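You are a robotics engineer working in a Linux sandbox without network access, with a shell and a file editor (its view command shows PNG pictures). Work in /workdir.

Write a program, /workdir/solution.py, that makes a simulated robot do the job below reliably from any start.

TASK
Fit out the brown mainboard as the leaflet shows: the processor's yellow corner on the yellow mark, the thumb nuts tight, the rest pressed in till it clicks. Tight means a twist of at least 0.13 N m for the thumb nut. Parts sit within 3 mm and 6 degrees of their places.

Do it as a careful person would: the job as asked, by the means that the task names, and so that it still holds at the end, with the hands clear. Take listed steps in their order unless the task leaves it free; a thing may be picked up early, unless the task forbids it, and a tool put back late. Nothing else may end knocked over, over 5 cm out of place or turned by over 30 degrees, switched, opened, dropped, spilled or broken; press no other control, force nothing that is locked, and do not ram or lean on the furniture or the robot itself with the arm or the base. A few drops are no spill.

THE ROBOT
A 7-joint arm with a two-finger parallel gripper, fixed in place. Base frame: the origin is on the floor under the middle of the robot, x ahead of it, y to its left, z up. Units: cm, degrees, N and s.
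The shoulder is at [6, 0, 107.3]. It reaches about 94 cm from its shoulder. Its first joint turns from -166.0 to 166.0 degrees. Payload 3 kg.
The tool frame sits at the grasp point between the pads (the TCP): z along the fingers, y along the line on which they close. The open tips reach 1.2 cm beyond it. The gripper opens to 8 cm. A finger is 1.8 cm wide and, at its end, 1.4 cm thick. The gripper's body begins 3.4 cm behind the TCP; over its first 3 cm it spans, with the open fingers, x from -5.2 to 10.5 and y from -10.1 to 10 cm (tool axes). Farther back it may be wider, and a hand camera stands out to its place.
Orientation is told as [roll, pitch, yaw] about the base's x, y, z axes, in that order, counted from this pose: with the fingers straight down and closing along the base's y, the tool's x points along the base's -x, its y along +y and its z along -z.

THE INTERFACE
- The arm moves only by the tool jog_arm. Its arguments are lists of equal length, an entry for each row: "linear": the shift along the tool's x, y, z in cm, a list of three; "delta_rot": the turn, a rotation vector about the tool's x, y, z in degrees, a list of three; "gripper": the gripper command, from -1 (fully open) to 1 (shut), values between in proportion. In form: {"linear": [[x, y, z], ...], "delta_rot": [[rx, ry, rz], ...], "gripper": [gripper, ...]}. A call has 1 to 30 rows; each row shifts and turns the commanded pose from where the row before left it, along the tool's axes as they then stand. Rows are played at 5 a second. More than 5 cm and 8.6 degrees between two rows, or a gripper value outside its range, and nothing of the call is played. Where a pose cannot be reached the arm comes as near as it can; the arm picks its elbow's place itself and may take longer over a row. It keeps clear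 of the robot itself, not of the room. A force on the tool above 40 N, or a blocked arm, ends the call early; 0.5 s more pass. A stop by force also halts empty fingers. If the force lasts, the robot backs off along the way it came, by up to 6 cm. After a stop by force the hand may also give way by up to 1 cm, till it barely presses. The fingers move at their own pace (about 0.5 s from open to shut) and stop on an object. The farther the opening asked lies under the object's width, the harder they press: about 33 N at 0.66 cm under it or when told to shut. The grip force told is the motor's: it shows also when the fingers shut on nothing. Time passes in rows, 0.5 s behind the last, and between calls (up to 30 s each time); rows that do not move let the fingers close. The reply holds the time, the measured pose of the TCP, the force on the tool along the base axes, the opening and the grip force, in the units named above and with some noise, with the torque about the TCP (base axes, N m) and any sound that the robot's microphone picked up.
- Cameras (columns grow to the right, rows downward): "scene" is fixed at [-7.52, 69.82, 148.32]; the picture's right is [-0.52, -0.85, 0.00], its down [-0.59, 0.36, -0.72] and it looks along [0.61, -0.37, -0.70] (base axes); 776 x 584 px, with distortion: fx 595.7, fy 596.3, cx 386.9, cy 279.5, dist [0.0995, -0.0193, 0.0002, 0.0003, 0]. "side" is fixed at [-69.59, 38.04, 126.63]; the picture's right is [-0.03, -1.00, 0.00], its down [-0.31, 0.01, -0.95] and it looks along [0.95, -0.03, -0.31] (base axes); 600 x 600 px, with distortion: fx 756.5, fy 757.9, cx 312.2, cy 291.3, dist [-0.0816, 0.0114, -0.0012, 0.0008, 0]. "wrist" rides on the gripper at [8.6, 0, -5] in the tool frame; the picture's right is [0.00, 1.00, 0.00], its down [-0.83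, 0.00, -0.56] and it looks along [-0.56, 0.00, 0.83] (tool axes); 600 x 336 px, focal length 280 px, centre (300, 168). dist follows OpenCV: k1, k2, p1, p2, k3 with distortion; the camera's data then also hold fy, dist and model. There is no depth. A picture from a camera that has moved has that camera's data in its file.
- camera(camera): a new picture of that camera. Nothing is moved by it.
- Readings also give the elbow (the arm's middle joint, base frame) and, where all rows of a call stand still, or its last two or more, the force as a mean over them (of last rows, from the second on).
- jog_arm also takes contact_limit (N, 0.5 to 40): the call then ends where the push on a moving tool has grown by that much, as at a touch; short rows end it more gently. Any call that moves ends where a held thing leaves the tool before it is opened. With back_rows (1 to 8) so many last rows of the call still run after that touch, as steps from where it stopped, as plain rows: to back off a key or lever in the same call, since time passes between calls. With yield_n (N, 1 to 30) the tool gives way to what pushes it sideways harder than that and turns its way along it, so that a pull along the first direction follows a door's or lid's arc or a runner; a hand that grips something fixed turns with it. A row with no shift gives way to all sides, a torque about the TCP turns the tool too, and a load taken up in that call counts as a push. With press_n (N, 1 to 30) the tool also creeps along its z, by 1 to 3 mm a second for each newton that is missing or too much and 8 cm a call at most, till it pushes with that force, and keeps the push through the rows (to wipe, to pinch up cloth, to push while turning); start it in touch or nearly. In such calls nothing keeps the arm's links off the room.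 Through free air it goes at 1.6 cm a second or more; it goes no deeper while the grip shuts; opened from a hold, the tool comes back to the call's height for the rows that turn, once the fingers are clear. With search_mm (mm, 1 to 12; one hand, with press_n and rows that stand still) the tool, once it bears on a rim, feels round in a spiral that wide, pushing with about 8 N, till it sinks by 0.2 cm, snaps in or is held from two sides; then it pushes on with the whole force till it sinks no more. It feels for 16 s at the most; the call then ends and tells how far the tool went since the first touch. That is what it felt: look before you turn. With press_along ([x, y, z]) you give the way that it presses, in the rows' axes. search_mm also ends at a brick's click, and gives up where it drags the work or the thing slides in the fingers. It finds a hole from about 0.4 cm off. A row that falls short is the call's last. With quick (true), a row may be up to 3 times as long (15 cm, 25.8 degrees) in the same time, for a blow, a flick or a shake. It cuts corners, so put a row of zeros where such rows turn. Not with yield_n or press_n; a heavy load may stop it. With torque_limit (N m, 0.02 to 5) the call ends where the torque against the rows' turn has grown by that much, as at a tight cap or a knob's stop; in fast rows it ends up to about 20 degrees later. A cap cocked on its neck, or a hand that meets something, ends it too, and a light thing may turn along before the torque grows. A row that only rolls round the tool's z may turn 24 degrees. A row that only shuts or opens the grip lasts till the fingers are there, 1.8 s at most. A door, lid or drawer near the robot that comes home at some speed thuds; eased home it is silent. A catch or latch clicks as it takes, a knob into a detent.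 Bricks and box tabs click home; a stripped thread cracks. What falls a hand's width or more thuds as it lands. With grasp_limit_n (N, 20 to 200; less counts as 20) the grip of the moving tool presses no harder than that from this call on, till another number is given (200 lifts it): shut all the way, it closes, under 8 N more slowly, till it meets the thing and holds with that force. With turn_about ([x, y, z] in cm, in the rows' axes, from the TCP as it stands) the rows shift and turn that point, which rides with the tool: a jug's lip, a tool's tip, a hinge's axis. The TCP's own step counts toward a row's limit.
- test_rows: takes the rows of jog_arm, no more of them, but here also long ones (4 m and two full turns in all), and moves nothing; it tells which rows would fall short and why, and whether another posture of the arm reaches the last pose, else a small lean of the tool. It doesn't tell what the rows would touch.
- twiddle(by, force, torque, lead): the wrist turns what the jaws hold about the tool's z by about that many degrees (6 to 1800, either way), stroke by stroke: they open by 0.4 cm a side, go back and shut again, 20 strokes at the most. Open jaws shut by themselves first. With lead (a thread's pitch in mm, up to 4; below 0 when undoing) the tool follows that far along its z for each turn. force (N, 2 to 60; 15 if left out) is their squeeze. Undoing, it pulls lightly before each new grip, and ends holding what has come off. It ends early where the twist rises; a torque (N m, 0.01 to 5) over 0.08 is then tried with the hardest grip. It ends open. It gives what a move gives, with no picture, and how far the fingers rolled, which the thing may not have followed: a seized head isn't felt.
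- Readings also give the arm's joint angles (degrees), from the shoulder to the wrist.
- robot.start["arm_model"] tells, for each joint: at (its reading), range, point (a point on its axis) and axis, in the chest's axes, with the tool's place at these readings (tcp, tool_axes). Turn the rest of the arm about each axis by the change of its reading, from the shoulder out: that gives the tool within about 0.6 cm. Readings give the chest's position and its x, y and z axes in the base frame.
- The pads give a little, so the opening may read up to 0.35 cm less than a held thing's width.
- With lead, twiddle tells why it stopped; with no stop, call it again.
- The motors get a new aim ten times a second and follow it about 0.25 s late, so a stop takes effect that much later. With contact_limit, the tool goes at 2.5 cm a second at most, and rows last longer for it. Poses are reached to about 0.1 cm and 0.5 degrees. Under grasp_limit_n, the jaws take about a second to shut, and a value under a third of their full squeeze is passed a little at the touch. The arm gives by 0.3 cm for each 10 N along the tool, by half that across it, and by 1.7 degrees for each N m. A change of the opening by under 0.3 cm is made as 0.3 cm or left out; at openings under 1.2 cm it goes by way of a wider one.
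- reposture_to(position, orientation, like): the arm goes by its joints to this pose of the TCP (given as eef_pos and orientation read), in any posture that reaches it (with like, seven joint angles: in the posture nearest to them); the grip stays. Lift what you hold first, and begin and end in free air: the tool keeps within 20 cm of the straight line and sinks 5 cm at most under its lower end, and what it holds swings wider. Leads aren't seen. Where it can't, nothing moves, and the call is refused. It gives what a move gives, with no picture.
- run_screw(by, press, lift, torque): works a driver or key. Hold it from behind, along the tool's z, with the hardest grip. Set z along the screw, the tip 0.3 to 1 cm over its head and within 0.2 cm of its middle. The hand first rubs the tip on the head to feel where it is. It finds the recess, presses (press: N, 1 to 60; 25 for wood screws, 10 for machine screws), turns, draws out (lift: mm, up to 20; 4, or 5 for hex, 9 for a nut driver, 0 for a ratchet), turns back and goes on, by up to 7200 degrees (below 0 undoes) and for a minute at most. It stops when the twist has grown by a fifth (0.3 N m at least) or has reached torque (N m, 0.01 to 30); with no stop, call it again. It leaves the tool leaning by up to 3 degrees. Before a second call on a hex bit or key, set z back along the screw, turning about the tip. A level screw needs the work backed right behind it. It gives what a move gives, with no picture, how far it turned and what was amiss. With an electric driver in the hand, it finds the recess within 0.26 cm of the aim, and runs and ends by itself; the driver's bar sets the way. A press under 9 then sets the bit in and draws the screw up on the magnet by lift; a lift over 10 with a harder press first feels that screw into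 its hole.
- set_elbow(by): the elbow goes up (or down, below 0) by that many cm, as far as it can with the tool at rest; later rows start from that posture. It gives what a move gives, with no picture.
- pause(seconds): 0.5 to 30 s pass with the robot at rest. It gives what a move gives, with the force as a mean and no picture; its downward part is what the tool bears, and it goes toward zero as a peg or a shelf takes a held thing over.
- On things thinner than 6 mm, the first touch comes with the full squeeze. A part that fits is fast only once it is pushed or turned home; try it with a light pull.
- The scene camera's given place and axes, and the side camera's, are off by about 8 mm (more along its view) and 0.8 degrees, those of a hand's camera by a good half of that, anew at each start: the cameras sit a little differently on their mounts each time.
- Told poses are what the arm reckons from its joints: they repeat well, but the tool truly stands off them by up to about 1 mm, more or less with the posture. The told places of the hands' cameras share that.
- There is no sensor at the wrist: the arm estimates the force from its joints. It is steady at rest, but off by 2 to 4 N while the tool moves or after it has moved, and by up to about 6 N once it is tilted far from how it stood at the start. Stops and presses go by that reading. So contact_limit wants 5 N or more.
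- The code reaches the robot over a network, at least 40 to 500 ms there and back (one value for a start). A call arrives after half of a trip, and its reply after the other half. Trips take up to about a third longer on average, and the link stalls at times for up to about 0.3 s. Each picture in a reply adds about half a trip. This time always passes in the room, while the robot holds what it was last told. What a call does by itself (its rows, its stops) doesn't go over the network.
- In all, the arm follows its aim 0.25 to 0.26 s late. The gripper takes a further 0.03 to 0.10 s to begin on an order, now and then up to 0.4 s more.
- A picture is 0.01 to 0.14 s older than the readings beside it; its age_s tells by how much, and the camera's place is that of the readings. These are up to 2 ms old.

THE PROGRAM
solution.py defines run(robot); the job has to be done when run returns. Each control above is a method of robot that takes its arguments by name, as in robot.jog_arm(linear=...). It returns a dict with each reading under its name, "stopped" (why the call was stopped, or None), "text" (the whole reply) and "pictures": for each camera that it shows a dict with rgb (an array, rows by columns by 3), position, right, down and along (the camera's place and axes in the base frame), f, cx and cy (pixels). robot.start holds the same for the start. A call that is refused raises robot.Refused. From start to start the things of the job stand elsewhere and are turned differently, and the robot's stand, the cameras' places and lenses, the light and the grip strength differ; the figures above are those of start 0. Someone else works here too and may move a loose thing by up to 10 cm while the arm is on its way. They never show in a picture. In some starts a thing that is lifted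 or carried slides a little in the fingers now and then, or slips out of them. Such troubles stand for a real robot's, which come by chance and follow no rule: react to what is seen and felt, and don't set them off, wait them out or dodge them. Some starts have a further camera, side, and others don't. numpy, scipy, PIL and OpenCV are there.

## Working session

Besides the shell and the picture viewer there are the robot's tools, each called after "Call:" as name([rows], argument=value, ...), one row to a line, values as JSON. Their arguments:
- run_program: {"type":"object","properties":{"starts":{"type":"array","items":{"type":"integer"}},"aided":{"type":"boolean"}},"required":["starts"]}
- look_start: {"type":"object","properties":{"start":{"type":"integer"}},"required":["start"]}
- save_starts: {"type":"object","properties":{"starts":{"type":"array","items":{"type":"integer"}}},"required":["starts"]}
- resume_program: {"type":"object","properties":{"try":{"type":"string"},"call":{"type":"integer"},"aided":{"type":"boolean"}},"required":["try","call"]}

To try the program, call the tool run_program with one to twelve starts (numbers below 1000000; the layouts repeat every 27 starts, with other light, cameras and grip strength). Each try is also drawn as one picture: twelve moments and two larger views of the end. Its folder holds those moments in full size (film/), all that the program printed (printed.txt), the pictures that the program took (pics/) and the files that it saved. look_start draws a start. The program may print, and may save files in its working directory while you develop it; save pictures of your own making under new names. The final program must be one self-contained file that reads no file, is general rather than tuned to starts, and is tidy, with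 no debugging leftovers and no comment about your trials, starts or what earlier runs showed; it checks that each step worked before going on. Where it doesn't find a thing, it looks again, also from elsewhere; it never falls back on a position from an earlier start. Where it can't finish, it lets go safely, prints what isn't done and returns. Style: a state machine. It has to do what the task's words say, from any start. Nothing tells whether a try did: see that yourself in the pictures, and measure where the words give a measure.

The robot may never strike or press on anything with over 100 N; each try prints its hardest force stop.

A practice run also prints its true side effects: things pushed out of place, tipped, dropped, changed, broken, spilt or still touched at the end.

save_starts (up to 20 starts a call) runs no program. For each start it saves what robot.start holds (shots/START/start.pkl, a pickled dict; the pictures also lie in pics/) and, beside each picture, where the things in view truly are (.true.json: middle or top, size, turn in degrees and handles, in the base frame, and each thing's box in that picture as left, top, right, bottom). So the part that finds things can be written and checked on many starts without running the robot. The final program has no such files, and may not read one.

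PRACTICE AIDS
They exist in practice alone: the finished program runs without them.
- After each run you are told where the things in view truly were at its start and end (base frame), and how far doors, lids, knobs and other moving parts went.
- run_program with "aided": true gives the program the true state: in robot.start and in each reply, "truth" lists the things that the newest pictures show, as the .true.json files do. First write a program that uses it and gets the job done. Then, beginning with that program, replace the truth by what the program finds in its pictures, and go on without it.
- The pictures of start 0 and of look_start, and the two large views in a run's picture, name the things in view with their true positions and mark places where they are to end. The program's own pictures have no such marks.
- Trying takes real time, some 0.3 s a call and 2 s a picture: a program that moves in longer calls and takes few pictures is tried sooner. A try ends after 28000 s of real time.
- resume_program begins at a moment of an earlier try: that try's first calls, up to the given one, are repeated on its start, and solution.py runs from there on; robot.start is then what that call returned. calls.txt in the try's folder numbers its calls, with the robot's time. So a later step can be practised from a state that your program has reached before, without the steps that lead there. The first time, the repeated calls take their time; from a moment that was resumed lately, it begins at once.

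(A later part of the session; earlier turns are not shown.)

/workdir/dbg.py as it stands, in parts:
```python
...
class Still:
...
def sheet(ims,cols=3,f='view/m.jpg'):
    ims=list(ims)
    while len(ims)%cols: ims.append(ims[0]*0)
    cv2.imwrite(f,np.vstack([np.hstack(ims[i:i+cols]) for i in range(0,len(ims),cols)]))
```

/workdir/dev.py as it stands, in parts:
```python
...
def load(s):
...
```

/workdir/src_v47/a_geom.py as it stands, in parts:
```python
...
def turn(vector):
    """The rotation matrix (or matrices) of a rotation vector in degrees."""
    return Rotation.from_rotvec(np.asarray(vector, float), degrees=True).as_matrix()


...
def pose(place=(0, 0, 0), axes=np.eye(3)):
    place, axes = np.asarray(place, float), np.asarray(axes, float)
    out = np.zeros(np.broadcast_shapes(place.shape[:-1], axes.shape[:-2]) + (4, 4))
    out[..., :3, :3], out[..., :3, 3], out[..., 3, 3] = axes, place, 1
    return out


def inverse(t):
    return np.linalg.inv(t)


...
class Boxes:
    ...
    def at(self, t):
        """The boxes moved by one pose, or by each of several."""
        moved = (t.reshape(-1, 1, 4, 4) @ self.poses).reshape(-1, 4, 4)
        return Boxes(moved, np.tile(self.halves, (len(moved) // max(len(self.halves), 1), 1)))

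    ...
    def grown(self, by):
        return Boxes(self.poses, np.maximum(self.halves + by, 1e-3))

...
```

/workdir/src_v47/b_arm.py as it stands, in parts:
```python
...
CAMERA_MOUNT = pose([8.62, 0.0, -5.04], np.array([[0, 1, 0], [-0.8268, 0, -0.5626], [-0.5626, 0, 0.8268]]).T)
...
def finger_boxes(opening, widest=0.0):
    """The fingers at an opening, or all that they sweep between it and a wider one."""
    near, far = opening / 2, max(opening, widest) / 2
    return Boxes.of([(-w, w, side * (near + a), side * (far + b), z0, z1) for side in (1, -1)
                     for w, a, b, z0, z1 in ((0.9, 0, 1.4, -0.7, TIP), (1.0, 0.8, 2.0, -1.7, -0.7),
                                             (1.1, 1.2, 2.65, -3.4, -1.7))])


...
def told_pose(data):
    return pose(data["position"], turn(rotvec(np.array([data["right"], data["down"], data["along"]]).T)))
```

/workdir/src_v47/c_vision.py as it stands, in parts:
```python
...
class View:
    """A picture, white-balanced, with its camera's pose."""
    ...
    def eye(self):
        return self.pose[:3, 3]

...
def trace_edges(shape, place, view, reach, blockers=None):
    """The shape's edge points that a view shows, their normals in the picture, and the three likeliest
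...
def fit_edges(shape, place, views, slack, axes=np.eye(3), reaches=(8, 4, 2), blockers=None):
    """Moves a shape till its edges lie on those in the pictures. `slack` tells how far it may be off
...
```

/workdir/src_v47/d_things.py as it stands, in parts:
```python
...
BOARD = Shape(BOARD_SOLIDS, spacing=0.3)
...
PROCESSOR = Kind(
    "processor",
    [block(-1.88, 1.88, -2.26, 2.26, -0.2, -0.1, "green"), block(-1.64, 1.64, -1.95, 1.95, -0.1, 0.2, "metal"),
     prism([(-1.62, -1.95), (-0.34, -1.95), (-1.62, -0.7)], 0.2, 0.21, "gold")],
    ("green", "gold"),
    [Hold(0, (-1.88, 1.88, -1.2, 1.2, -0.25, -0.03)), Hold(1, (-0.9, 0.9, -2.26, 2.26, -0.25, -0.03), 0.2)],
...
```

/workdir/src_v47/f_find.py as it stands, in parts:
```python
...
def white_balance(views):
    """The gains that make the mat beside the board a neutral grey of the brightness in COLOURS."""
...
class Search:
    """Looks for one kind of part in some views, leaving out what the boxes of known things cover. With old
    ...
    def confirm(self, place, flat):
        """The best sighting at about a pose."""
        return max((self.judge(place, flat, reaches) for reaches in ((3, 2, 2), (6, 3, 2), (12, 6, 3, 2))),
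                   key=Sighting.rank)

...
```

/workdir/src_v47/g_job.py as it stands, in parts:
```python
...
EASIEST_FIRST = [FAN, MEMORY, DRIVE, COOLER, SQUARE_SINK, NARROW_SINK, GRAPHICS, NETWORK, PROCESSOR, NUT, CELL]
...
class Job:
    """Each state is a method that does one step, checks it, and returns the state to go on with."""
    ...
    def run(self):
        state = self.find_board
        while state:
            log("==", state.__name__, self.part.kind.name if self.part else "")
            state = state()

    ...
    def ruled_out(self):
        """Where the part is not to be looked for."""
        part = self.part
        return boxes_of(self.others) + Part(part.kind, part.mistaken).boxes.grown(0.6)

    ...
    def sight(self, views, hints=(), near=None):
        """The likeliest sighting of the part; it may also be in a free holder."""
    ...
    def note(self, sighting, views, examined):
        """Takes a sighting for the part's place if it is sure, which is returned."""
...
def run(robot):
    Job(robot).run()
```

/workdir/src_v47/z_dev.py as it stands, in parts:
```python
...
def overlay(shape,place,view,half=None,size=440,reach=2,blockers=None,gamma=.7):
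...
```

```bash
cd /workdir && cat src/f_find.py; cat dbg.py
```

```text
# ---------------------------------------------------------------------------------------------
# Finding the board and the parts
# ---------------------------------------------------------------------------------------------


def spot_board(view, middle, half, heights):
    """Level poses (base frame) at which the board's top view matches a picture, the likeliest first."""
    step = 0.5

    def features(rgb):
        light, hue = shade(rgb)
        return np.dstack([light, 2.0 * (hue[..., 0] - hue[..., 2])]).astype(np.float32)

    window = level_grid(10 * Z, 19, step / 2)[16:-16]
    depth, face = BOARD.cast(window.reshape(-1, 3), np.tile(-Z, (window[..., 0].size, 1)))
    colours = np.where(np.isfinite(depth)[:, None], np.array(list(COLOURS.values()))[BOARD.colours[face]], 105)
    template = cv2.GaussianBlur(features(colours.reshape(window.shape)), None, 1.6)[::2, ::2].copy()
    found = []
    for height, yaw in itertools.product(heights, range(0, 360, 5)):
        grid = level_grid(0 * Z, half, step) @ turn(Z * -yaw) + [*middle[:2], height]
        scores = cv2.matchTemplate(features(view.sample(view.project(grid))), template, cv2.TM_CCOEFF_NORMED)
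        _, score, _, (column, row) = cv2.minMaxLoc(scores)
        place = grid[row + template.shape[0] // 2, column + template.shape[1] // 2]
        found.append((score, pose(place, turn(Z * yaw))))
    kept = []
    for _, place in sorted(found, key=lambda entry: -entry[0])[:60]:
        if all(distance > 10 or angle > 20 for distance, angle in (gap(place, other) for other in kept)):
            kept.append(place)
    return kept


def white_balance(views):
    """The gains that make the mat beside the board a neutral grey of the brightness in COLOURS."""
    points = np.array([(side * x, y, MAT)
                       for side in (1, -1) for x in np.arange(13.6, 17, 0.5) for y in range(-12, 12)])
    colours = np.concatenate([view.sample(view.project(points)[None])[0][view.clear(points)] for view in views])
    grey = colours.mean(1, keepdims=True)
    return np.median(grey / np.maximum(colours, 1), 0) * 100 / np.median(grey)


BENCH = (-56.0, 50.0, -18.0, 22.0)      # where the middle of a part may be
FLAT = [0.4, 0.4, 0.05, 0.3, 0.3, 5]    # how far a fit may move a part that rests flat, and any other
FREE = [0.5, 0.5, 0.5, 8, 8, 8]
DECOYS = SCENERY + HOLDERS + Boxes.of([
    (-13.1, 13.1, -12.3, 12.3, -0.7, 1.0), (-0.4, 9.2, 9.3, 11.3, 0, 2.9),                              # board, ports
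    *((x, x + 20, 9 if abs(x + 10) > 40 else 18, 30, TABLE, TABLE) for x in range(-60, 60, 20))])       # desk pad


@dataclass
class Sighting:
    pose: np.ndarray
    flat: bool = False                  # it rests squarely on the ground or in a holder
    support: float = 0.0                # the share of its edges that the pictures bear out
    colour: float = 0.0                 # how far its colours agree, from -1 to 1
    merit: float = -1.0                 # for choosing between poses

    @property
    def sure(self):
        return self.support > 0.45 and self.support + 0.5 * self.colour > 0.7

    def rank(self):
        return self.merit + self.sure


class Search:
    """Looks for one kind of part in some views, leaving out what the boxes of known things cover. With old
    views, which may show parts that have gone since, it keeps near a pose."""

    def __init__(self, kind, views, known, near=None):
        self.kind, self.views, self.blockers = kind, views, known + HOLDERS + SHEET
        self.masks = [1.0 - (view.covered(known.grown(0.1)) | view.covered(view.fingers.grown(0.15))) for view in views]
        if near is not None:
            around = kind.body.grown(1 + 0.5 * kind.radius).at(near)
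            self.masks = [mask * view.covered(around) for mask, view in zip(self.masks, views)]

    def trust(self):
        """For each view and pixel, how much a suitable colour counts: less on the scenery and in wide patches."""
        maps = []
        for view in self.views:
            suits = np.float32(view.evidence[::4, ::4, NAMES.index(self.kind.keys[0])] > 0.25)
            reach = 1.5 * self.kind.radius * view.focus[0] / max(1.2 * (view.eye[2] - MAT), 8)
            wide = cv2.resize(cv2.GaussianBlur(suits, None, reach / 4), tuple(view.size))
            maps.append((1 - 0.6 * view.covered(DECOYS)) * np.minimum(1.2 - wide, 1))
        return maps

    def colour_score(self, poses, count, rough=False):
        """For each pose, the evidence summed over the surface that the views show, and that surface."""
        shape = self.kind.shape
        points, faces, area = shape.patches
        area, points, faces = area * max(len(points) / count, 1), points[:count], faces[:count]
        points, normals = (np.float32(p @ poses[:, :3, :3].transpose(0, 2, 1)) for p in (points, shape.normals[faces]))
        points += poses[:, None, :3, 3]
        score, shown = np.zeros((2, len(poses)))
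        for n, (view, mask) in enumerate(zip(self.views, self.masks)):
            k = np.flatnonzero(view.inside(view.project(poses[:, :3, 3]), -120))
            pixels = view.project(points[k])
            weights = area * np.maximum(np.sum(unit(view.eye - points[k]) * normals[k], 2), 0) * view.inside(pixels, 0)
            column, row = np.moveaxis(np.clip(pixels + 0.5, 0, view.size - 1).astype(int), 2, 0)
            behind_mat = (points[k, :, 2] < MAT - 0.4) & (ground_height(view.on_level(pixels, MAT)) > TABLE)
            weights *= mask[row, column] * ~behind_mat
            values = view.evidence[row, column, shape.colours[faces]]
            if rough:
                values = np.where(values > 0, values * self.trust[n][row, column], 0.6 * values)
            score[k] += np.sum(weights * values, 1)
            shown[k] += weights.sum(1)
        return score, shown

    def rating(self, poses, count):
        """The colour score, less what speaks against a part's being there."""
        x, y = poses[:, :2, 3].T
        lift = np.minimum(self.kind.clearance(poses), 6)
        score = self.colour_score(poses, count, rough=True)[0]
        score -= np.abs(score) * (0.02 * np.abs(lift) + 0.15 * np.maximum(-0.15 - lift, 0))
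        return np.where((BENCH[0] < x) & (x < BENCH[1]) & (BENCH[2] < y) & (y < BENCH[3]), score, -np.inf)

    def proposals(self, count, flat):
        """Poses on the ground that put one of the part's key colours on a pixel of that colour."""
        kind, out = self.kind, [np.zeros((0, 4, 4))]
        points, faces, _ = kind.shape.patches
        for key, (view, mask, trust) in itertools.product(kind.keys, zip(self.views, self.masks, self.trust)):
            chance = (np.maximum(view.evidence[..., NAMES.index(key)] - 0.4, 0) * mask * trust ** 2).ravel()
            n = int(min(count / len(kind.keys) / len(self.views), 20 * chance.sum()))
            if n:
                pixels = np.array(np.divmod(RANDOM.choice(len(chance), n, p=chance / chance.sum()), view.size[0])).T
                axes = CUBE[RANDOM.integers(24, size=n)] if flat else Rotation.random(n, RANDOM).as_matrix()
                axes[:n // 4] = np.eye(3)
                axes = turn(Z * RANDOM.uniform(0, 360, (n, 1))) @ axes
                spots = RANDOM.choice(points[kind.shape.colours[faces] == NAMES.index(key)], n)
                spots = (axes @ spots[..., None])[..., 0]
                level, low = np.full(n, MAT), (kind.outline @ axes[:, 2].T).min(0)
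                for _ in range(2):
                    places = view.on_level(pixels[:, ::-1], (level - low + spots[:, 2])[:, None]) - spots
                    level = ground_height(places)
                out.append(pose(places, axes))
        return np.concatenate(out)

    def distinct(self, poses, count, most, share=-1e6):
        """The best poses, down to a share of the top rating, leaving out those that are like a better one."""
        scores = self.rating(poses, count)
        order, kept = np.argsort(-scores)[:1500], []
        while len(order) and len(kept) < most and scores[order[0]] > share * (abs(scores.max()) + 1e-3):
            kept.append(order[0])
            twins = (poses[order[0]] @ self.kind.twins)[:, :3, :3].reshape(-1, 9)
            cosine = ((poses[order, :3, :3].reshape(-1, 9) @ twins.T).max(1) - 1) / 2
            apart = np.linalg.norm(poses[order, :3, 3] - poses[order[0], :3, 3], axis=1)
            order = order[(apart > 0.35 * self.kind.radius) | (cosine < np.cos(np.radians(30)))]
        return poses[kept]

    def climb(self, poses, flat):
        """Moves each pose to where its colours agree best, by random steps whose spread follows the good ones."""
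        free = np.repeat([0.4 + 0.1 * self.kind.radius, 16], 3) * ([1, 1, 0, 0, 0, 1] if flat else 1)
        tries, rounds = (16, 9) if flat else (36, 16)
        spread, each = np.tile(np.eye(6), (len(poses), 1, 1)), np.arange(len(poses))[:, None]
        for _ in range(rounds if len(poses) else 0):
            draws = RANDOM.normal(size=(len(poses), tries, 6)) @ np.linalg.cholesky(spread).transpose(0, 2, 1)
            draws[:, 0] = 0
            steps = draws * free
            turns = turn(steps[..., 3:].reshape(-1, 3)).reshape(-1, tries, 3, 3)
            tried = pose(poses[:, None, :3, 3] + steps[..., :3], turns @ poses[:, None, :3, :3])
            good = np.argsort(-self.rating(tried.reshape(-1, 4, 4), 160).reshape(-1, tries), 1)[:, :tries // 4]
            poses, draws = tried[each[:, 0], good[:, 0]], draws[each, good]
            spread = 0.35 * spread + 0.5 * draws.transpose(0, 2, 1) @ draws / good.shape[1]
        return poses

    def candidates(self, flat, seeds):
        """The poses that suit the colours best, with those of the first one's other turns that do as well."""
        poses = self.distinct(self.proposals(5000, flat), 80, 16 if flat else 8)
        poses = self.climb(np.concatenate([poses, seeds]), flat)
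        for first in self.distinct(poses, 600, 1):
            others = pose(first[:3, 3], first[:3, :3] @ CUBE)
            if flat:
                level = ground_height(first[:3, 3])
                others = np.array([self.kind.resting(first[:3, 3], t[:3, :3], level) for t in others])
            poses = np.concatenate([poses, self.climb(self.distinct(others, 200, 12 if flat else 6), flat)])
        return self.distinct(poses, 600, 8 if flat else 5, 0.55)

    def discs(self):
        """Poses of the cell, lying flat, where the views show the most of a rim of its size."""
        step, radius = 0.125, 1.0
        grid = np.dstack(np.meshgrid(np.arange(*BENCH[:2], step), np.arange(*BENCH[2:], step), 0.0))
        grid[..., 2] = ground_height(grid) + 0.2
        around = level_grid(0 * Z, 1.5, step) @ [1, 1j, 0]
        ring = np.exp(-((np.abs(around) - radius) / step) ** 2) * np.exp(2j * np.angle(around))
        scores, counts = np.zeros((2, *grid.shape[:2]))
        for view, mask in zip(self.views, self.masks):
            pixels = view.project(grid)
            light = shade(view.sample(pixels))[0]
            slope = cv2.Sobel(light, -1, 1, 0) + 1j * cv2.Sobel(light, -1, 0, 1)
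            seen = view.inside(pixels) * view.sample(pixels, mask)
            rims = seen * slope ** 2 / (np.abs(slope) ** 2 + 0.15 ** 2)
            scores += seen * (cv2.filter2D(rims.real, -1, ring.real) + cv2.filter2D(rims.imag, -1, ring.imag))
            counts += seen
        scores /= counts + 0.7
        peaks = np.flatnonzero(scores == cv2.dilate(scores, np.ones((9, 9))))
        spots = grid.reshape(-1, 3)[peaks[np.argsort(-scores.ravel()[peaks])[:8]]]
        return [CELL.resting(spot, turn(X * 90), ground_height(spot)) for spot in spots]

    def mark_score(self, place):
        """From -1 to 1: whether the pictures show gold where the part's contacts or its mark are to be seen."""
        shape, gold, score, total = self.kind.shape, NAMES.index("gold"), 0.0, 0.3
        points, faces, area = shape.patches
        points, normals = points[shape.colours[faces] == gold], shape.normals[faces[shape.colours[faces] == gold]]
        for view in self.views if len(points) and self.kind is not NUT else ():
            eye, spots = apply(inverse(place), view.eye), apply(place, points)
            seen = (view.clear(spots) & (shape.cast(eye, points - eye)[0] > 0.998)
                    & (self.blockers.cast(view.eye, spots - view.eye) > 0.99))
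            weights = (area * np.sum(unit(eye - points) * normals, 1) * 20 ** 2 / (eye @ eye))[seen]
            column, row = view.project(spots[seen]).round().astype(int).T
            score, total = score + weights @ view.evidence[row, column, gold], total + weights.sum()
        return score / total

    def fin_score(self, place):
        """From -1 to 1: whether the pictures show stripes on just those faces where the fins are seen."""
        shape, score, total = self.kind.shape, 0.0, 1e-6
        points, faces, _ = shape.patches
        points, normals = points[shape.finned[faces]], shape.normals[faces[shape.finned[faces]]]
        points = points * (1 - 0.2 * (1 - np.abs(normals)))
        for view, normal in itertools.product(self.views, np.r_[np.eye(3), -np.eye(3)]):
            on_face = apply(place, points[normals @ normal > 0.9][:200])
            on_face = on_face[view.clear(on_face) & (self.blockers.cast(view.eye, on_face - view.eye) > 0.99)]
            sight = view.eye - place[:3, 3]
            facing = unit(sight) @ place[:3, :3] @ normal
            if len(on_face) > 10 and facing > 0.2:
                pairs = [[view.project(on_face + s * axis) for s in (0.08, -0.08)]
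                         for axis in place[:3, :3].T[np.abs(normal) < 0.5]]
                across, along = (np.abs(np.subtract(*shade(view.sample(np.array(pair)))[0])).mean() for pair in pairs)
                stripes = (across - along) / (across + along + 0.08)
                pixels = np.linalg.norm(np.subtract(*pairs[0]), axis=1).mean()
                least = np.clip(0.35 * (pixels - 1.2), 0, 0.3) * (1 - 0.5 * abs(normal[1]))     # if there are fins
                lit = np.clip(view.sample(np.array(pairs[0])).mean() / 25 - 0.4, 0.05, 1)
                weight = lit * len(on_face) * facing / (sight @ sight)
                smooth = abs(normal[0]) > 0.5 or normal[2] < -0.5
                score += weight * (least - abs(stripes) if smooth else stripes - least)
                total += weight
        return score / total

    def by_fins(self, place, doubt=0.03):
        """Of the poses in which the part has this outline, the one that suits the fins that are seen."""
        if not self.kind.shape.finned.any():
            return place
        alike = self.kind.alike
        scores = [self.fin_score(t) + 0.05 * t[2, 2] for t in place @ alike] + doubt * (np.trace(alike, 0, 1, 2) > 3.9)
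        return place @ alike[np.argmax(scores)]

    def judge(self, place, flat, reaches):
        """Fits the part's edges from a pose, and tells how well all agrees there."""
        views = [view for view in self.views if view.inside(view.project(place[:3, 3]), -40)]
        views = sorted(views, key=lambda view: np.linalg.norm(view.eye - place[:3, 3]))[:4]
        if not views:
            return Sighting(place)
        fit = fit_edges(self.kind.shape, place, views, FLAT if flat else FREE, reaches=reaches, blockers=self.blockers)
        (score,), (shown,) = self.colour_score(fit.pose[None], 1500)
        support, colour = fit.support * fit.count / (fit.count + 3), score / (shown + 0.5)
        details = 0.5 * self.fin_score(fit.pose) if self.kind.shape.finned.any() else 0.25 * self.mark_score(fit.pose)
        likely = 0.12 * flat + 0.03 * place[2, 2] + 0.1 * min(place[2, 2], 0)
        if self.kind is CELL and flat and np.linalg.norm(fit.pose[:3, 3] - CELL.holders[0]) < 0.5:
            likely += 0.3               # many a grey spot elsewhere looks like it
        merit = support + 0.6 * colour + details + 0.15 * np.log(shown + 0.5) + likely
        return Sighting(fit.pose, flat, support, colour, merit)

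    def confirm(self, place, flat):
        """The best sighting at about a pose."""
        return max((self.judge(place, flat, reaches) for reaches in ((3, 2, 2), (6, 3, 2), (12, 6, 3, 2))),
                   key=Sighting.rank)

    def best(self, hints=()):
        """The likeliest sighting. Hints are sightings that may still hold."""
        flat = self.candidates(True, np.zeros((0, 4, 4)))
        free = self.candidates(False, np.concatenate([flat[:4], np.reshape([hint.pose for hint in hints], (-1, 4, 4))]))
        found = [self.confirm(hint.pose, hint.flat) for hint in hints]
        for sighting in found:
            sighting.merit += 0.12
        found += [self.judge(place, True, (6, 3, 2)) for place in [*flat, *(self.discs() if self.kind is CELL else ())]]
        found += [self.judge(place, False, (8, 5, 3, 2)) for place in free]
        best = max(found, key=Sighting.rank, default=Sighting(np.eye(4)))
        flipped = [self.judge(place, best.flat and place[2, :3] @ best.pose[2, :3] > 0.9, (5, 3, 2))
                   for place in best.pose @ self.kind.flips]
        best = max([best] + flipped, key=Sighting.rank)
        return dataclasses.replace(best, pose=self.by_fins(best.pose))
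"""helpers: load a job from a states.pkl entry"""
import sys,os,pickle
exec(compile(open('/workdir/solution.py').read(),'solution.py','exec'))
K={k.name:k for k in KINDS}
def loadall(f):
    out=[]
    with open(f,'rb') as g:
        while True:
            try: out.append(pickle.load(g))
            except EOFError: return out
class Still:
    class Refused(Exception): pass
    def __init__(s,S): s.start=pickle.load(open(f'/workdir/shots/{S%27}/start.pkl','rb'))
def job_at(d,S,call):
    R=min(loadall(d+'/states.pkl'),key=lambda r:abs(r['call']-call)); job=Job(Still(S)); a=job.arm
    if os.path.exists(f'/workdir/shots/{S}/start.pkl'): a.kinematics=Kinematics(pickle.load(open(f'/workdir/shots/{S}/start.pkl','rb')))
    a.frame,a.mount,a.gains,job.board,a.opening=R['frame'],R['mount'],R['gains'],R['board'],R['opening']
    job.parts=[Part(K[n],p,flat=f,seat=s,done=d,moved_aside=m) for n,p,f,s,d,m in R['parts']]; DEV['job']=job
    return job
def put(arm,T):
    T=arm.frame@T; j=arm.kinematics.solve(T[None])[0][0]
    arm.reply=dict(arm.reply,**{'eef_pos':T[:3,3].tolist(),'orientation':Rotation.from_matrix(T[:3,:3]@DOWN.T).as_euler('xyz',True).tolist(),'joint angles':j.tolist()})
def views_of(d):
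    R=loadall(d+'/states.pkl')[0]; out={}; import glob,json
    files=[(np.array(json.load(open(f))['position']),int(os.path.basename(f).split('_')[0]),f[:-4]+'png') for f in sorted(glob.glob(d+'/pics/*_wrist.json'))]
    for c in loadall(d+'/cams.pkl'):
        f=min(files,key=lambda k:np.linalg.norm(k[0]-c['position'])+.001*abs(k[1]-c['call']))[2]
        c=dict(c,rgb=cv2.imread(f)[:,:,::-1]); C=inverse(R['frame'])@told_pose(c); tool=C@inverse(CAMERA_MOUNT)
        out[c['call']]=View(c,C@R['mount'],R['gains'],finger_boxes(c['width']).grown(.1).at(tool)); out[c['call']].tool=tool; out[c['call']].width=c['width']
    return out
def crop(v,p,half=11,W=400):
    c=v.project(np.array(p,float)); h=half*280/np.linalg.norm(v.eye-p); sc=W/2/h; A=np.array([[sc,0,W/2-sc*c[0]],[0,sc,W*3/8-sc*c[1]]])
    return cv2.warpAffine((255*np.clip(v.image/200,0,1)**.7).astype(np.uint8)[:,:,::-1],A,(W,W*3//4),flags=cv2.INTER_CUBIC)
def sheet(ims,cols=3,f='view/m.jpg'):
    ims=list(ims)
    while len(ims)%cols: ims.append(ims[0]*0)
    cv2.imwrite(f,np.vstack([np.hstack(ims[i:i+cols]) for i in range(0,len(ims),cols)]))
```

```bash
cd /workdir && cat > pv.py <<'E'
import sys,cv2,numpy as np
d=sys.argv[1]; ims=[]
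for c in sys.argv[2:]:
    im=cv2.imread(f'runs/{d}/pics/{int(c):03d}_wrist.png'); im=(255*np.clip(im/220,0,1)**.75).astype(np.uint8); cv2.putText(im,c,(4,16),0,.55,(0,255,255),1,cv2.LINE_AA); ims.append(im)
while len(ims)%3: ims.append(ims[0]*0)
cv2.imwrite('view/m.jpg',np.vstack([np.hstack(ims[i:i+3]) for i in range(0,len(ims),3)]))
E
python pv.py 048_start94 22 24 27 37 39 43 45 48 50; cp view/m.jpg view/m94.jpg; python pv.py 048_start92 29 32 34 457 464 486 493; cp view/m.jpg view/m92.jpg; cat runs/048_start92/pics/493_wrist.json
```

```text
{"position": [44.34, 41.24, 86.18], "right": [-0.7061, 0.7081, 0.0031], "down": [0.5851, 0.5811, 0.5657], "along": [0.3988, 0.4013, -0.8246], "f": 280.3, "cx": 300.0, "cy": 168.0, "age_s": 0.034}
```

View /workdir/view/m94.jpg

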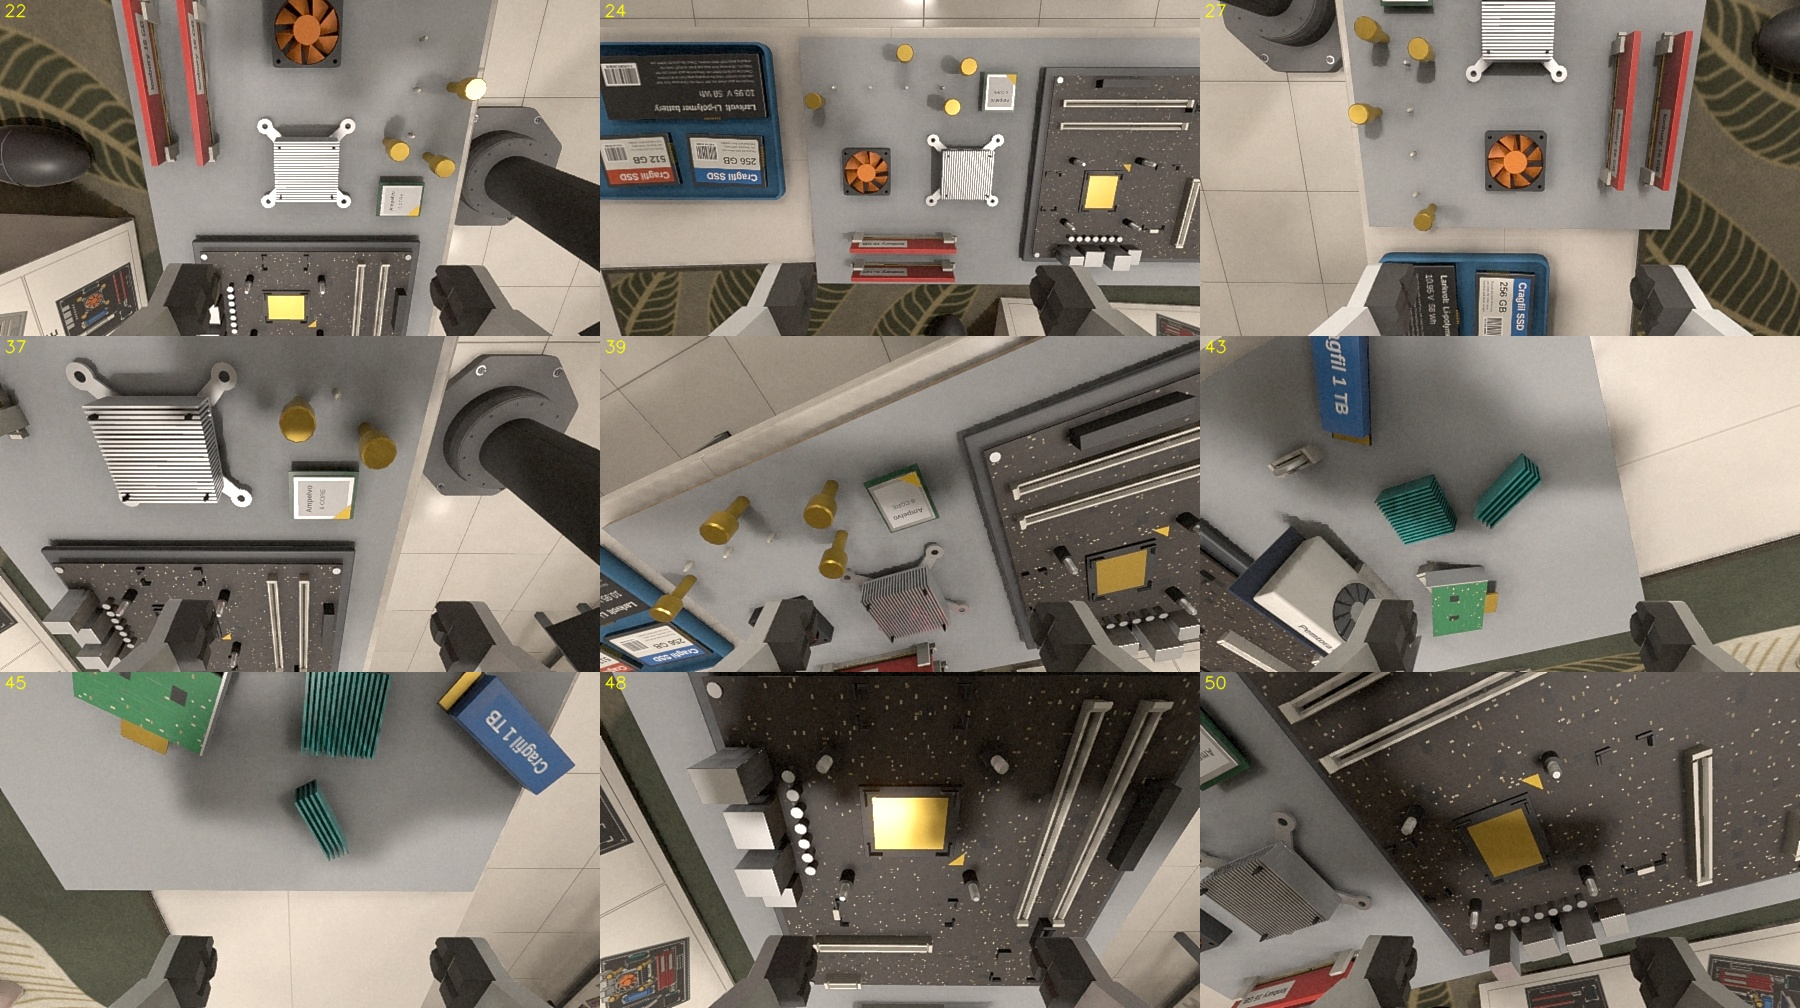

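```bash
cd /workdir && cat > rb.py <<'E'
"""rebuild views of a run of the final build"""
import sys,os,pickle,glob,json
exec(compile(''.join(open(f).read() for f in sorted(glob.glob('/workdir/src/[a-z]_*.py'))),'dev','exec'))
exec(open('/workdir/dbg.py').read().split("'exec'))",1)[1])
def rebuild(run,xy,z=75.0,widths={}):
    d='/workdir/runs/'+run; D={}
    for f in sorted(glob.glob(d+'/pics/*_wrist.json')):
        c=json.load(open(f)); c['rgb']=cv2.imread(f[:-4]+'png')[:,:,::-1]; D[int(os.path.basename(f).split('_')[0])]=c
    def mk(n,frame,mount,gains):
        C=inverse(frame)@told_pose(D[n]); tool=C@inverse(CAMERA_MOUNT)
        v=View(D[n],C@mount,gains,finger_boxes(widths.get(n,8.0)).grown(.1).at(tool)); v.tool=tool; return v
    if not os.path.exists(d+'/cal.pkl'):
        frame=pose([*xy,z],turn(Z*-45)); keys=sorted(D)
        gains=white_balance([mk(keys[1],frame,np.eye(4),np.ones(3))])
        fit=fit_edges(BOARD,np.eye(4),[mk(keys[1],frame,np.eye(4),gains)],[2,2,2,.02,.02,3],reaches=(16,12,8,4,2)); frame=frame@fit.pose
        fit=fit_edges(BOARD,np.eye(4),[mk(n,frame,np.eye(4),gains) for n in keys[2:8]],[2,2,2,.02,.02,3]+[.5]*6,reaches=(16,12,8,4,2,2))
        print('cal',fit.support,(frame@fit.pose)[:3,3],gains)
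        pickle.dump((frame@fit.pose,fit.mount,gains),open(d+'/cal.pkl','wb'))
    frame,mount,gains=pickle.load(open(d+'/cal.pkl','rb'))
    job=Job(Still(int(run.split('start')[1]))); job.arm.frame,job.arm.mount,job.arm.gains=frame,mount,gains; DEV['job']=job
    return job,{n:mk(n,frame,mount,gains) for n in D}
E
cat > t62.py <<'E'
from rb import *
os.chdir('/tmp')
job,V=rebuild('048_start94',(50.5,45.6))
views=[V[n] for n in (22,24,27,29,32,34)]
for job.part in sorted(job.parts,key=lambda p:EASIEST_FIRST.index(p.kind)):
    job.note(job.sight(views),views,False)
job.part=job.parts[0]
for ns in ([22],[24],[37],[39],[37,39],[37,39,22,24,27]):
    s=Search(PROCESSOR,[V[n] for n in ns],job.ruled_out()).confirm(pose(PROCESSOR.holders[0]),True); print(ns,fmt(s))
pickle.dump([(p.kind.name,p.pose,p.flat) for p in job.parts],open('/workdir/runs/048_start94/found.pkl','wb'))
ims=[overlay(PROCESSOR.shape,Search(PROCESSOR,[V[n]],job.ruled_out()).confirm(pose(PROCESSOR.holders[0]),True).pose,V[n]) for n in (22,24,37,39)]
sheet(ims,2,'/workdir/view/m.jpg')
E
OMP_NUM_THREADS=1 python t62.py
```

```text
cal 0.5305861465805416 [50.61 46.34 75.36] [0.95 0.99 1.05]
sight [sup 0.66 col 0.25 m 1.52 FREE  at [33.6  0.2 -1.1] up [-0.  0.  1.]] orange fan
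sight [sup 0.61 col 0.24 m 1.43 FREE  at [29.3 14.  -0.8] up [ 0.1 -0.   1. ]] memory stick
sight [sup 0.55 col 0.10 m 1.48 flat UNSURE at [29.1  9.5  0.1] up [-0. -0.  1.]] memory stick
sight [sup 0.66 col 0.41 m 1.54 FREE  at [-29.3 -13.1   0.6] up [-0.1  0.1  1. ]] blue drive
sight [sup 0.62 col 0.89 m 2.02 FREE  at [21.5  0.2  0. ] up [-0.  0.  1.]] finned cooler
sight [sup 0.52 col 0.62 m 1.76 flat  at [-28.   -4.2  -0.9] up [ 0. -0.  1.]] square heat sink
sight [sup 0.56 col 0.47 m 1.45 FREE  at [-34.   -3.9   1.3] up [0.1 0.8 0.6]] narrow heat sink
sight [sup 0.57 col 0.36 m 1.76 flat  at [-20.3   0.7   1.8] up [ 0. -0.  1.]] graphics card
sight [sup 0.40 col 0.50 m 1.45 FREE UNSURE at [-26.9   3.6   2.4] up [ 0.8 -0.2  0.5]] network card
sight [sup 0.55 col 0.79 m 1.50 FREE  at [-26.8   3.7   3. ] up [-0.3  0.6 -0.8]] processor
sight [sup 0.62 col 0.47 m 1.36 flat  at [39.7 -8.3  0.3] up [0. 0. 1.]] thumb nut
sight [sup 0.19 col 0.87 m 1.20 flat UNSURE at [5.3 1.4 0.9] up [ 1. -0.  0.]] thumb nut
sight [sup 0.14 col 0.89 m 1.14 flat UNSURE at [5.5 1.7 0.9] up [ 1. -0.  0.]] thumb nut
sight [sup 0.15 col 0.81 m 1.12 flat UNSURE at [5.8 1.5 0.9] up [-0.  1. -0.]] thumb nut
sight [sup 0.68 col 0.60 m 1.80 flat  at [-22.8 -10.1  -0.6] up [-0.  0.  1.]] coin cell
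[22] [sup 0.75 col 0.58 m 1.78 flat  at [ 18.  -10.3  -0.6] up [0. 0. 1.]]
[24] [sup 0.53 col 0.46 m 1.48 flat  at [18.  -9.3 -0.6] up [-0. -0.  1.]]
[37] [sup 0.76 col 0.54 m 1.81 flat  at [ 18.1 -10.4  -0.6] up [-0. -0.  1.]]
[39] [sup 0.86 col 0.39 m 1.82 flat  at [18.2 -9.3 -0.6] up [-0.  0.  1.]]
[37, 39] [sup 0.52 col 0.34 m 1.42 flat UNSURE at [18.2 -9.3 -0.5] up [-0. -0.  1.]]
[37, 39, 22, 24, 27] [sup 0.63 col 0.35 m 1.59 flat  at [ 18.2 -10.4  -0.5] up [ 0. -0.  1.]]
```

View /workdir/view/m.jpg

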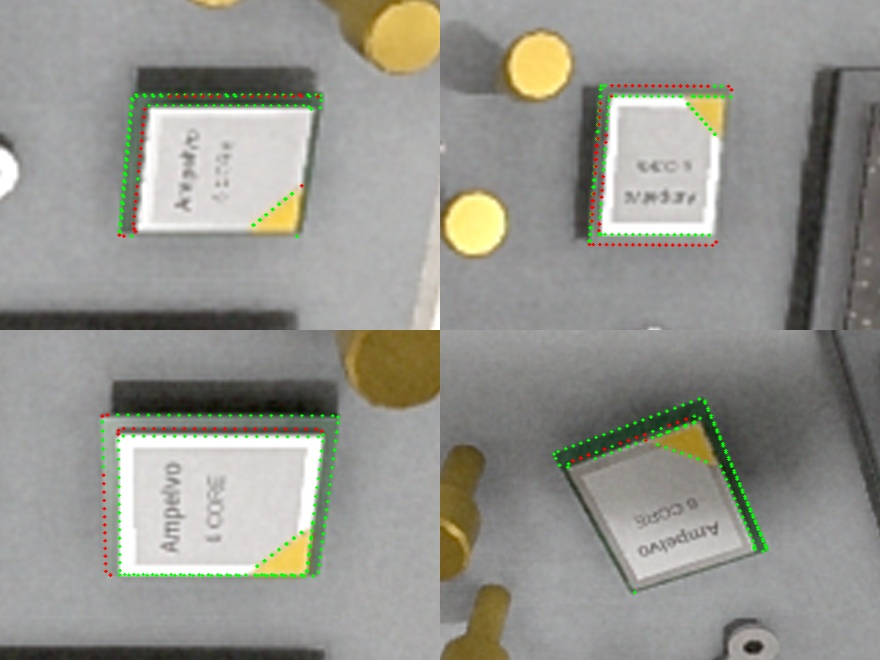

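```bash
cd /workdir && cat > t63.py <<'E'
from rb import *
os.chdir('/tmp')
run=sys.argv[1]; xy=tuple(map(float,sys.argv[2:4])); d='/workdir/runs/'+run; D={}
for f in sorted(glob.glob(d+'/pics/*_wrist.json'))[:8]:
    c=json.load(open(f)); c['rgb']=cv2.imread(f[:-4]+'png')[:,:,::-1]; D[int(os.path.basename(f).split('_')[0])]=c; print(f[-14:],c['age_s'],c['f'],c['position'])
keys=sorted(D); gains=np.array([.95,.99,1.05])
def mk(n,frame,mount=np.eye(4)):
    C=inverse(frame)@told_pose(D[n]); tool=C@inverse(CAMERA_MOUNT)
    return View(D[n],C@mount,gains,finger_boxes(8).grown(.1).at(tool))
frame=pose([*xy,75],turn(Z*-45))
for reaches in ((16,12,8,4,2,2),(30,22,16,12,8,4,2,2)):
    vs=[mk(n,frame) for n in keys[2:8]]
    fit=fit_edges(BOARD,np.eye(4),vs,[2,2,2,.02,.02,3]+[.5]*6,reaches=reaches)
    print(fit.support,fmt(frame@fit.pose),fmt(fit.mount))
ims=[]
for v in vs:
    im=(255*np.clip(v.image/200,0,1)**.7).astype(np.uint8)[:,:,::-1].copy()
    k,px,n,off,sco=trace_edges(BOARD,fit.pose,v,2); good=(sco*np.exp(-.5*(off/.5)**2)).sum(1)>.12
    for p,g in zip(px,good): cv2.circle(im,(int(p[0]*16),int(p[1]*16)),18,(0,255,0) if g else (0,0,255),-1,cv2.LINE_AA,4)
    ims.append(im)
sheet(ims,3,'/workdir/view/m.jpg')
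E
OMP_NUM_THREADS=1 python t63.py 048_start94 50.5 45.6; grep -h "calibrated" runs/045*/log.txt runs/034*/log.txt | cut -c1-160
```

```text
000_wrist.json 0.03 280.3 [16.78, 41.42, 103.65]
004_wrist.json 0.031 280.3 [45.54, 40.06, 107.02]
006_wrist.json 0.039 280.3 [45.41, 41.95, 102.01]
009_wrist.json 0.037 280.3 [36.72, 60.56, 87.52]
011_wrist.json 0.035 280.3 [43.79, 50.19, 91.09]
014_wrist.json 0.037 280.3 [47.99, 36.04, 87.9]
016_wrist.json 0.045 280.3 [62.41, 31.82, 87.52]
019_wrist.json 0.043 280.3 [58.18, 44.47, 90.35]
0.8263196839370689 [50.67 45.66 75.05]r[  0.   -0.  -45.1] [-0.79 -0.2  -0.35]r[ 0.5 -0.5 -0.1]
0.8265234233003993 [50.67 45.66 75.05]r[  0.   -0.  -45.1] [-0.79 -0.2  -0.35]r[ 0.5 -0.5 -0.1]
15 t34  calibrated [sup 0.82 n 7575 at [-0.28 -0.58  0.48]] 6 [ 0.22 -0.62 -0.6 ] [-0.25  0.03  0.  ]
15 t29  calibrated [sup 0.82 n 7501 at [-0.3  -0.43  0.1 ]] 6 [ 0.04 -0.26 -0.21] [0.15 0.37 0.5 ]
15 t33  calibrated [sup 0.82 n 7403 at [ 0.02 -0.64  0.74]] 6 [ 0.17 -0.29 -0.88] [ 0.29 -0.26 -0.15]
15 t31  calibrated [sup 0.82 n 7567 at [-0.34 -0.53  0.16]] 6 [ 0.56 -0.29 -0.27] [ 0.35 -0.32 -0.11]
15 t33  calibrated [sup 0.82 n 7469 at [ 0.08 -0.6   0.36]] 6 [-0.18 -0.11 -0.5 ] [0.66 0.1  0.44]
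15 t29  calibrated [sup 0.74 n 7233 at [-0.74  0.44 -0.16]] 6 [0.57 0.44 0.3 ] [ 0.    0.28 -0.2 ]
15 t30  calibrated [sup 0.84 n 7464 at [-0.16  0.32  0.1 ]] 6 [-0.05 -0.01 -0.02] [-0.53  0.3   0.09]
15 t30  calibrated [sup 0.82 n 7426 at [ 0.26 -0.31  0.52]] 6 [-0.2  -0.14 -0.56] [ 0.09 -0.07  0.25]
15 t28  calibrated [sup 0.82 n 7362 at [-0.02  0.08  0.36]] 6 [ 0.19  0.02 -0.33] [-0.21 -0.29  0.2 ]
15 t31  calibrated [sup 0.85 n 7658 at [ 0.1   0.12 -0.56]] 6 [ 0.03 -0.01  0.57] [ 0.01 -0.21  0.  ]
15 t31  calibrated [sup 0.81 n 7553 at [ 0.21  0.33 -0.42]] 6 [-0.02  0.12  0.53] [-0.13 -0.31 -0.31]
15 t28  calibrated [sup 0.86 n 7339 at [-0.58  0.23 -0.09]] 6 [0.58 0.08 0.17] [-0.22  0.04  0.24]
15 t34  calibrated [sup 0.83 n 7446 at [ 0.11  0.44 -0.45]] 6 [-0.14  0.23  0.55] [-0.17  0.03  0.04]
15 t34  calibrated [sup 0.85 n 7766 at [-0.04 -0.29 -0.65]] 6 [-0.15 -0.32  0.62] [0.26 0.28 0.52]
15 t30  calibrated [sup 0.75 n 7248 at [0.37 0.54 0.3 ]] 6 [-0.21  0.27 -0.14] [-0.53 -0.21 -0.68]
15 t30  calibrated [sup 0.82 n 7695 at [ 0.11  0.05 -0.22]] 6 [ 0.22 -0.22  0.24] [-0.26 -0.5   0.08]
15 t30  calibrated [sup 0.86 n 7627 at [-0.31  0.65 -1.06]] 6 [0.14 0.18 1.22] [-0.32  0.3  -0.19]
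15 t33  calibrated [sup 0.81 n 7352 at [-0.14 -0.05  0.23]] 6 [-0.09  0.14 -0.21] [ 0.23  0.37 -0.15]
15 t30  calibrated [sup 0.82 n 7504 at [-0.21  0.49 -0.51]] 6 [0.26 0.26 0.62] [-0.12 -0.21  0.69]
15 t33  calibrated [sup 0.82 n 8093 at [-0.1  -0.33 -0.31]] 6 [-0.14 -0.23  0.18] [0.23 0.37 0.21]
15 t33  calibrated [sup 0.77 n 7530 at [-0.29 -0.06 -0.21]] 6 [0.27 0.04 0.2 ] [ 0.2  -0.05  0.54]
15 t31  calibrated [sup 0.83 n 7377 at [ 0.18 -0.04  0.17]] 6 [-0.15  0.11 -0.14] [0.22 0.01 0.05]
15 t29  calibrated [sup 0.81 n 7259 at [0.16 0.01 0.76]] 6 [-0.29  0.09 -0.71] [-0.17  0.19  0.34]
15 t32  calibrated [sup 0.80 n 7057 at [-0.35  0.56  0.29]] 6 [ 0.5   0.72 -0.12] [ 0.15 -0.27  0.47]
```

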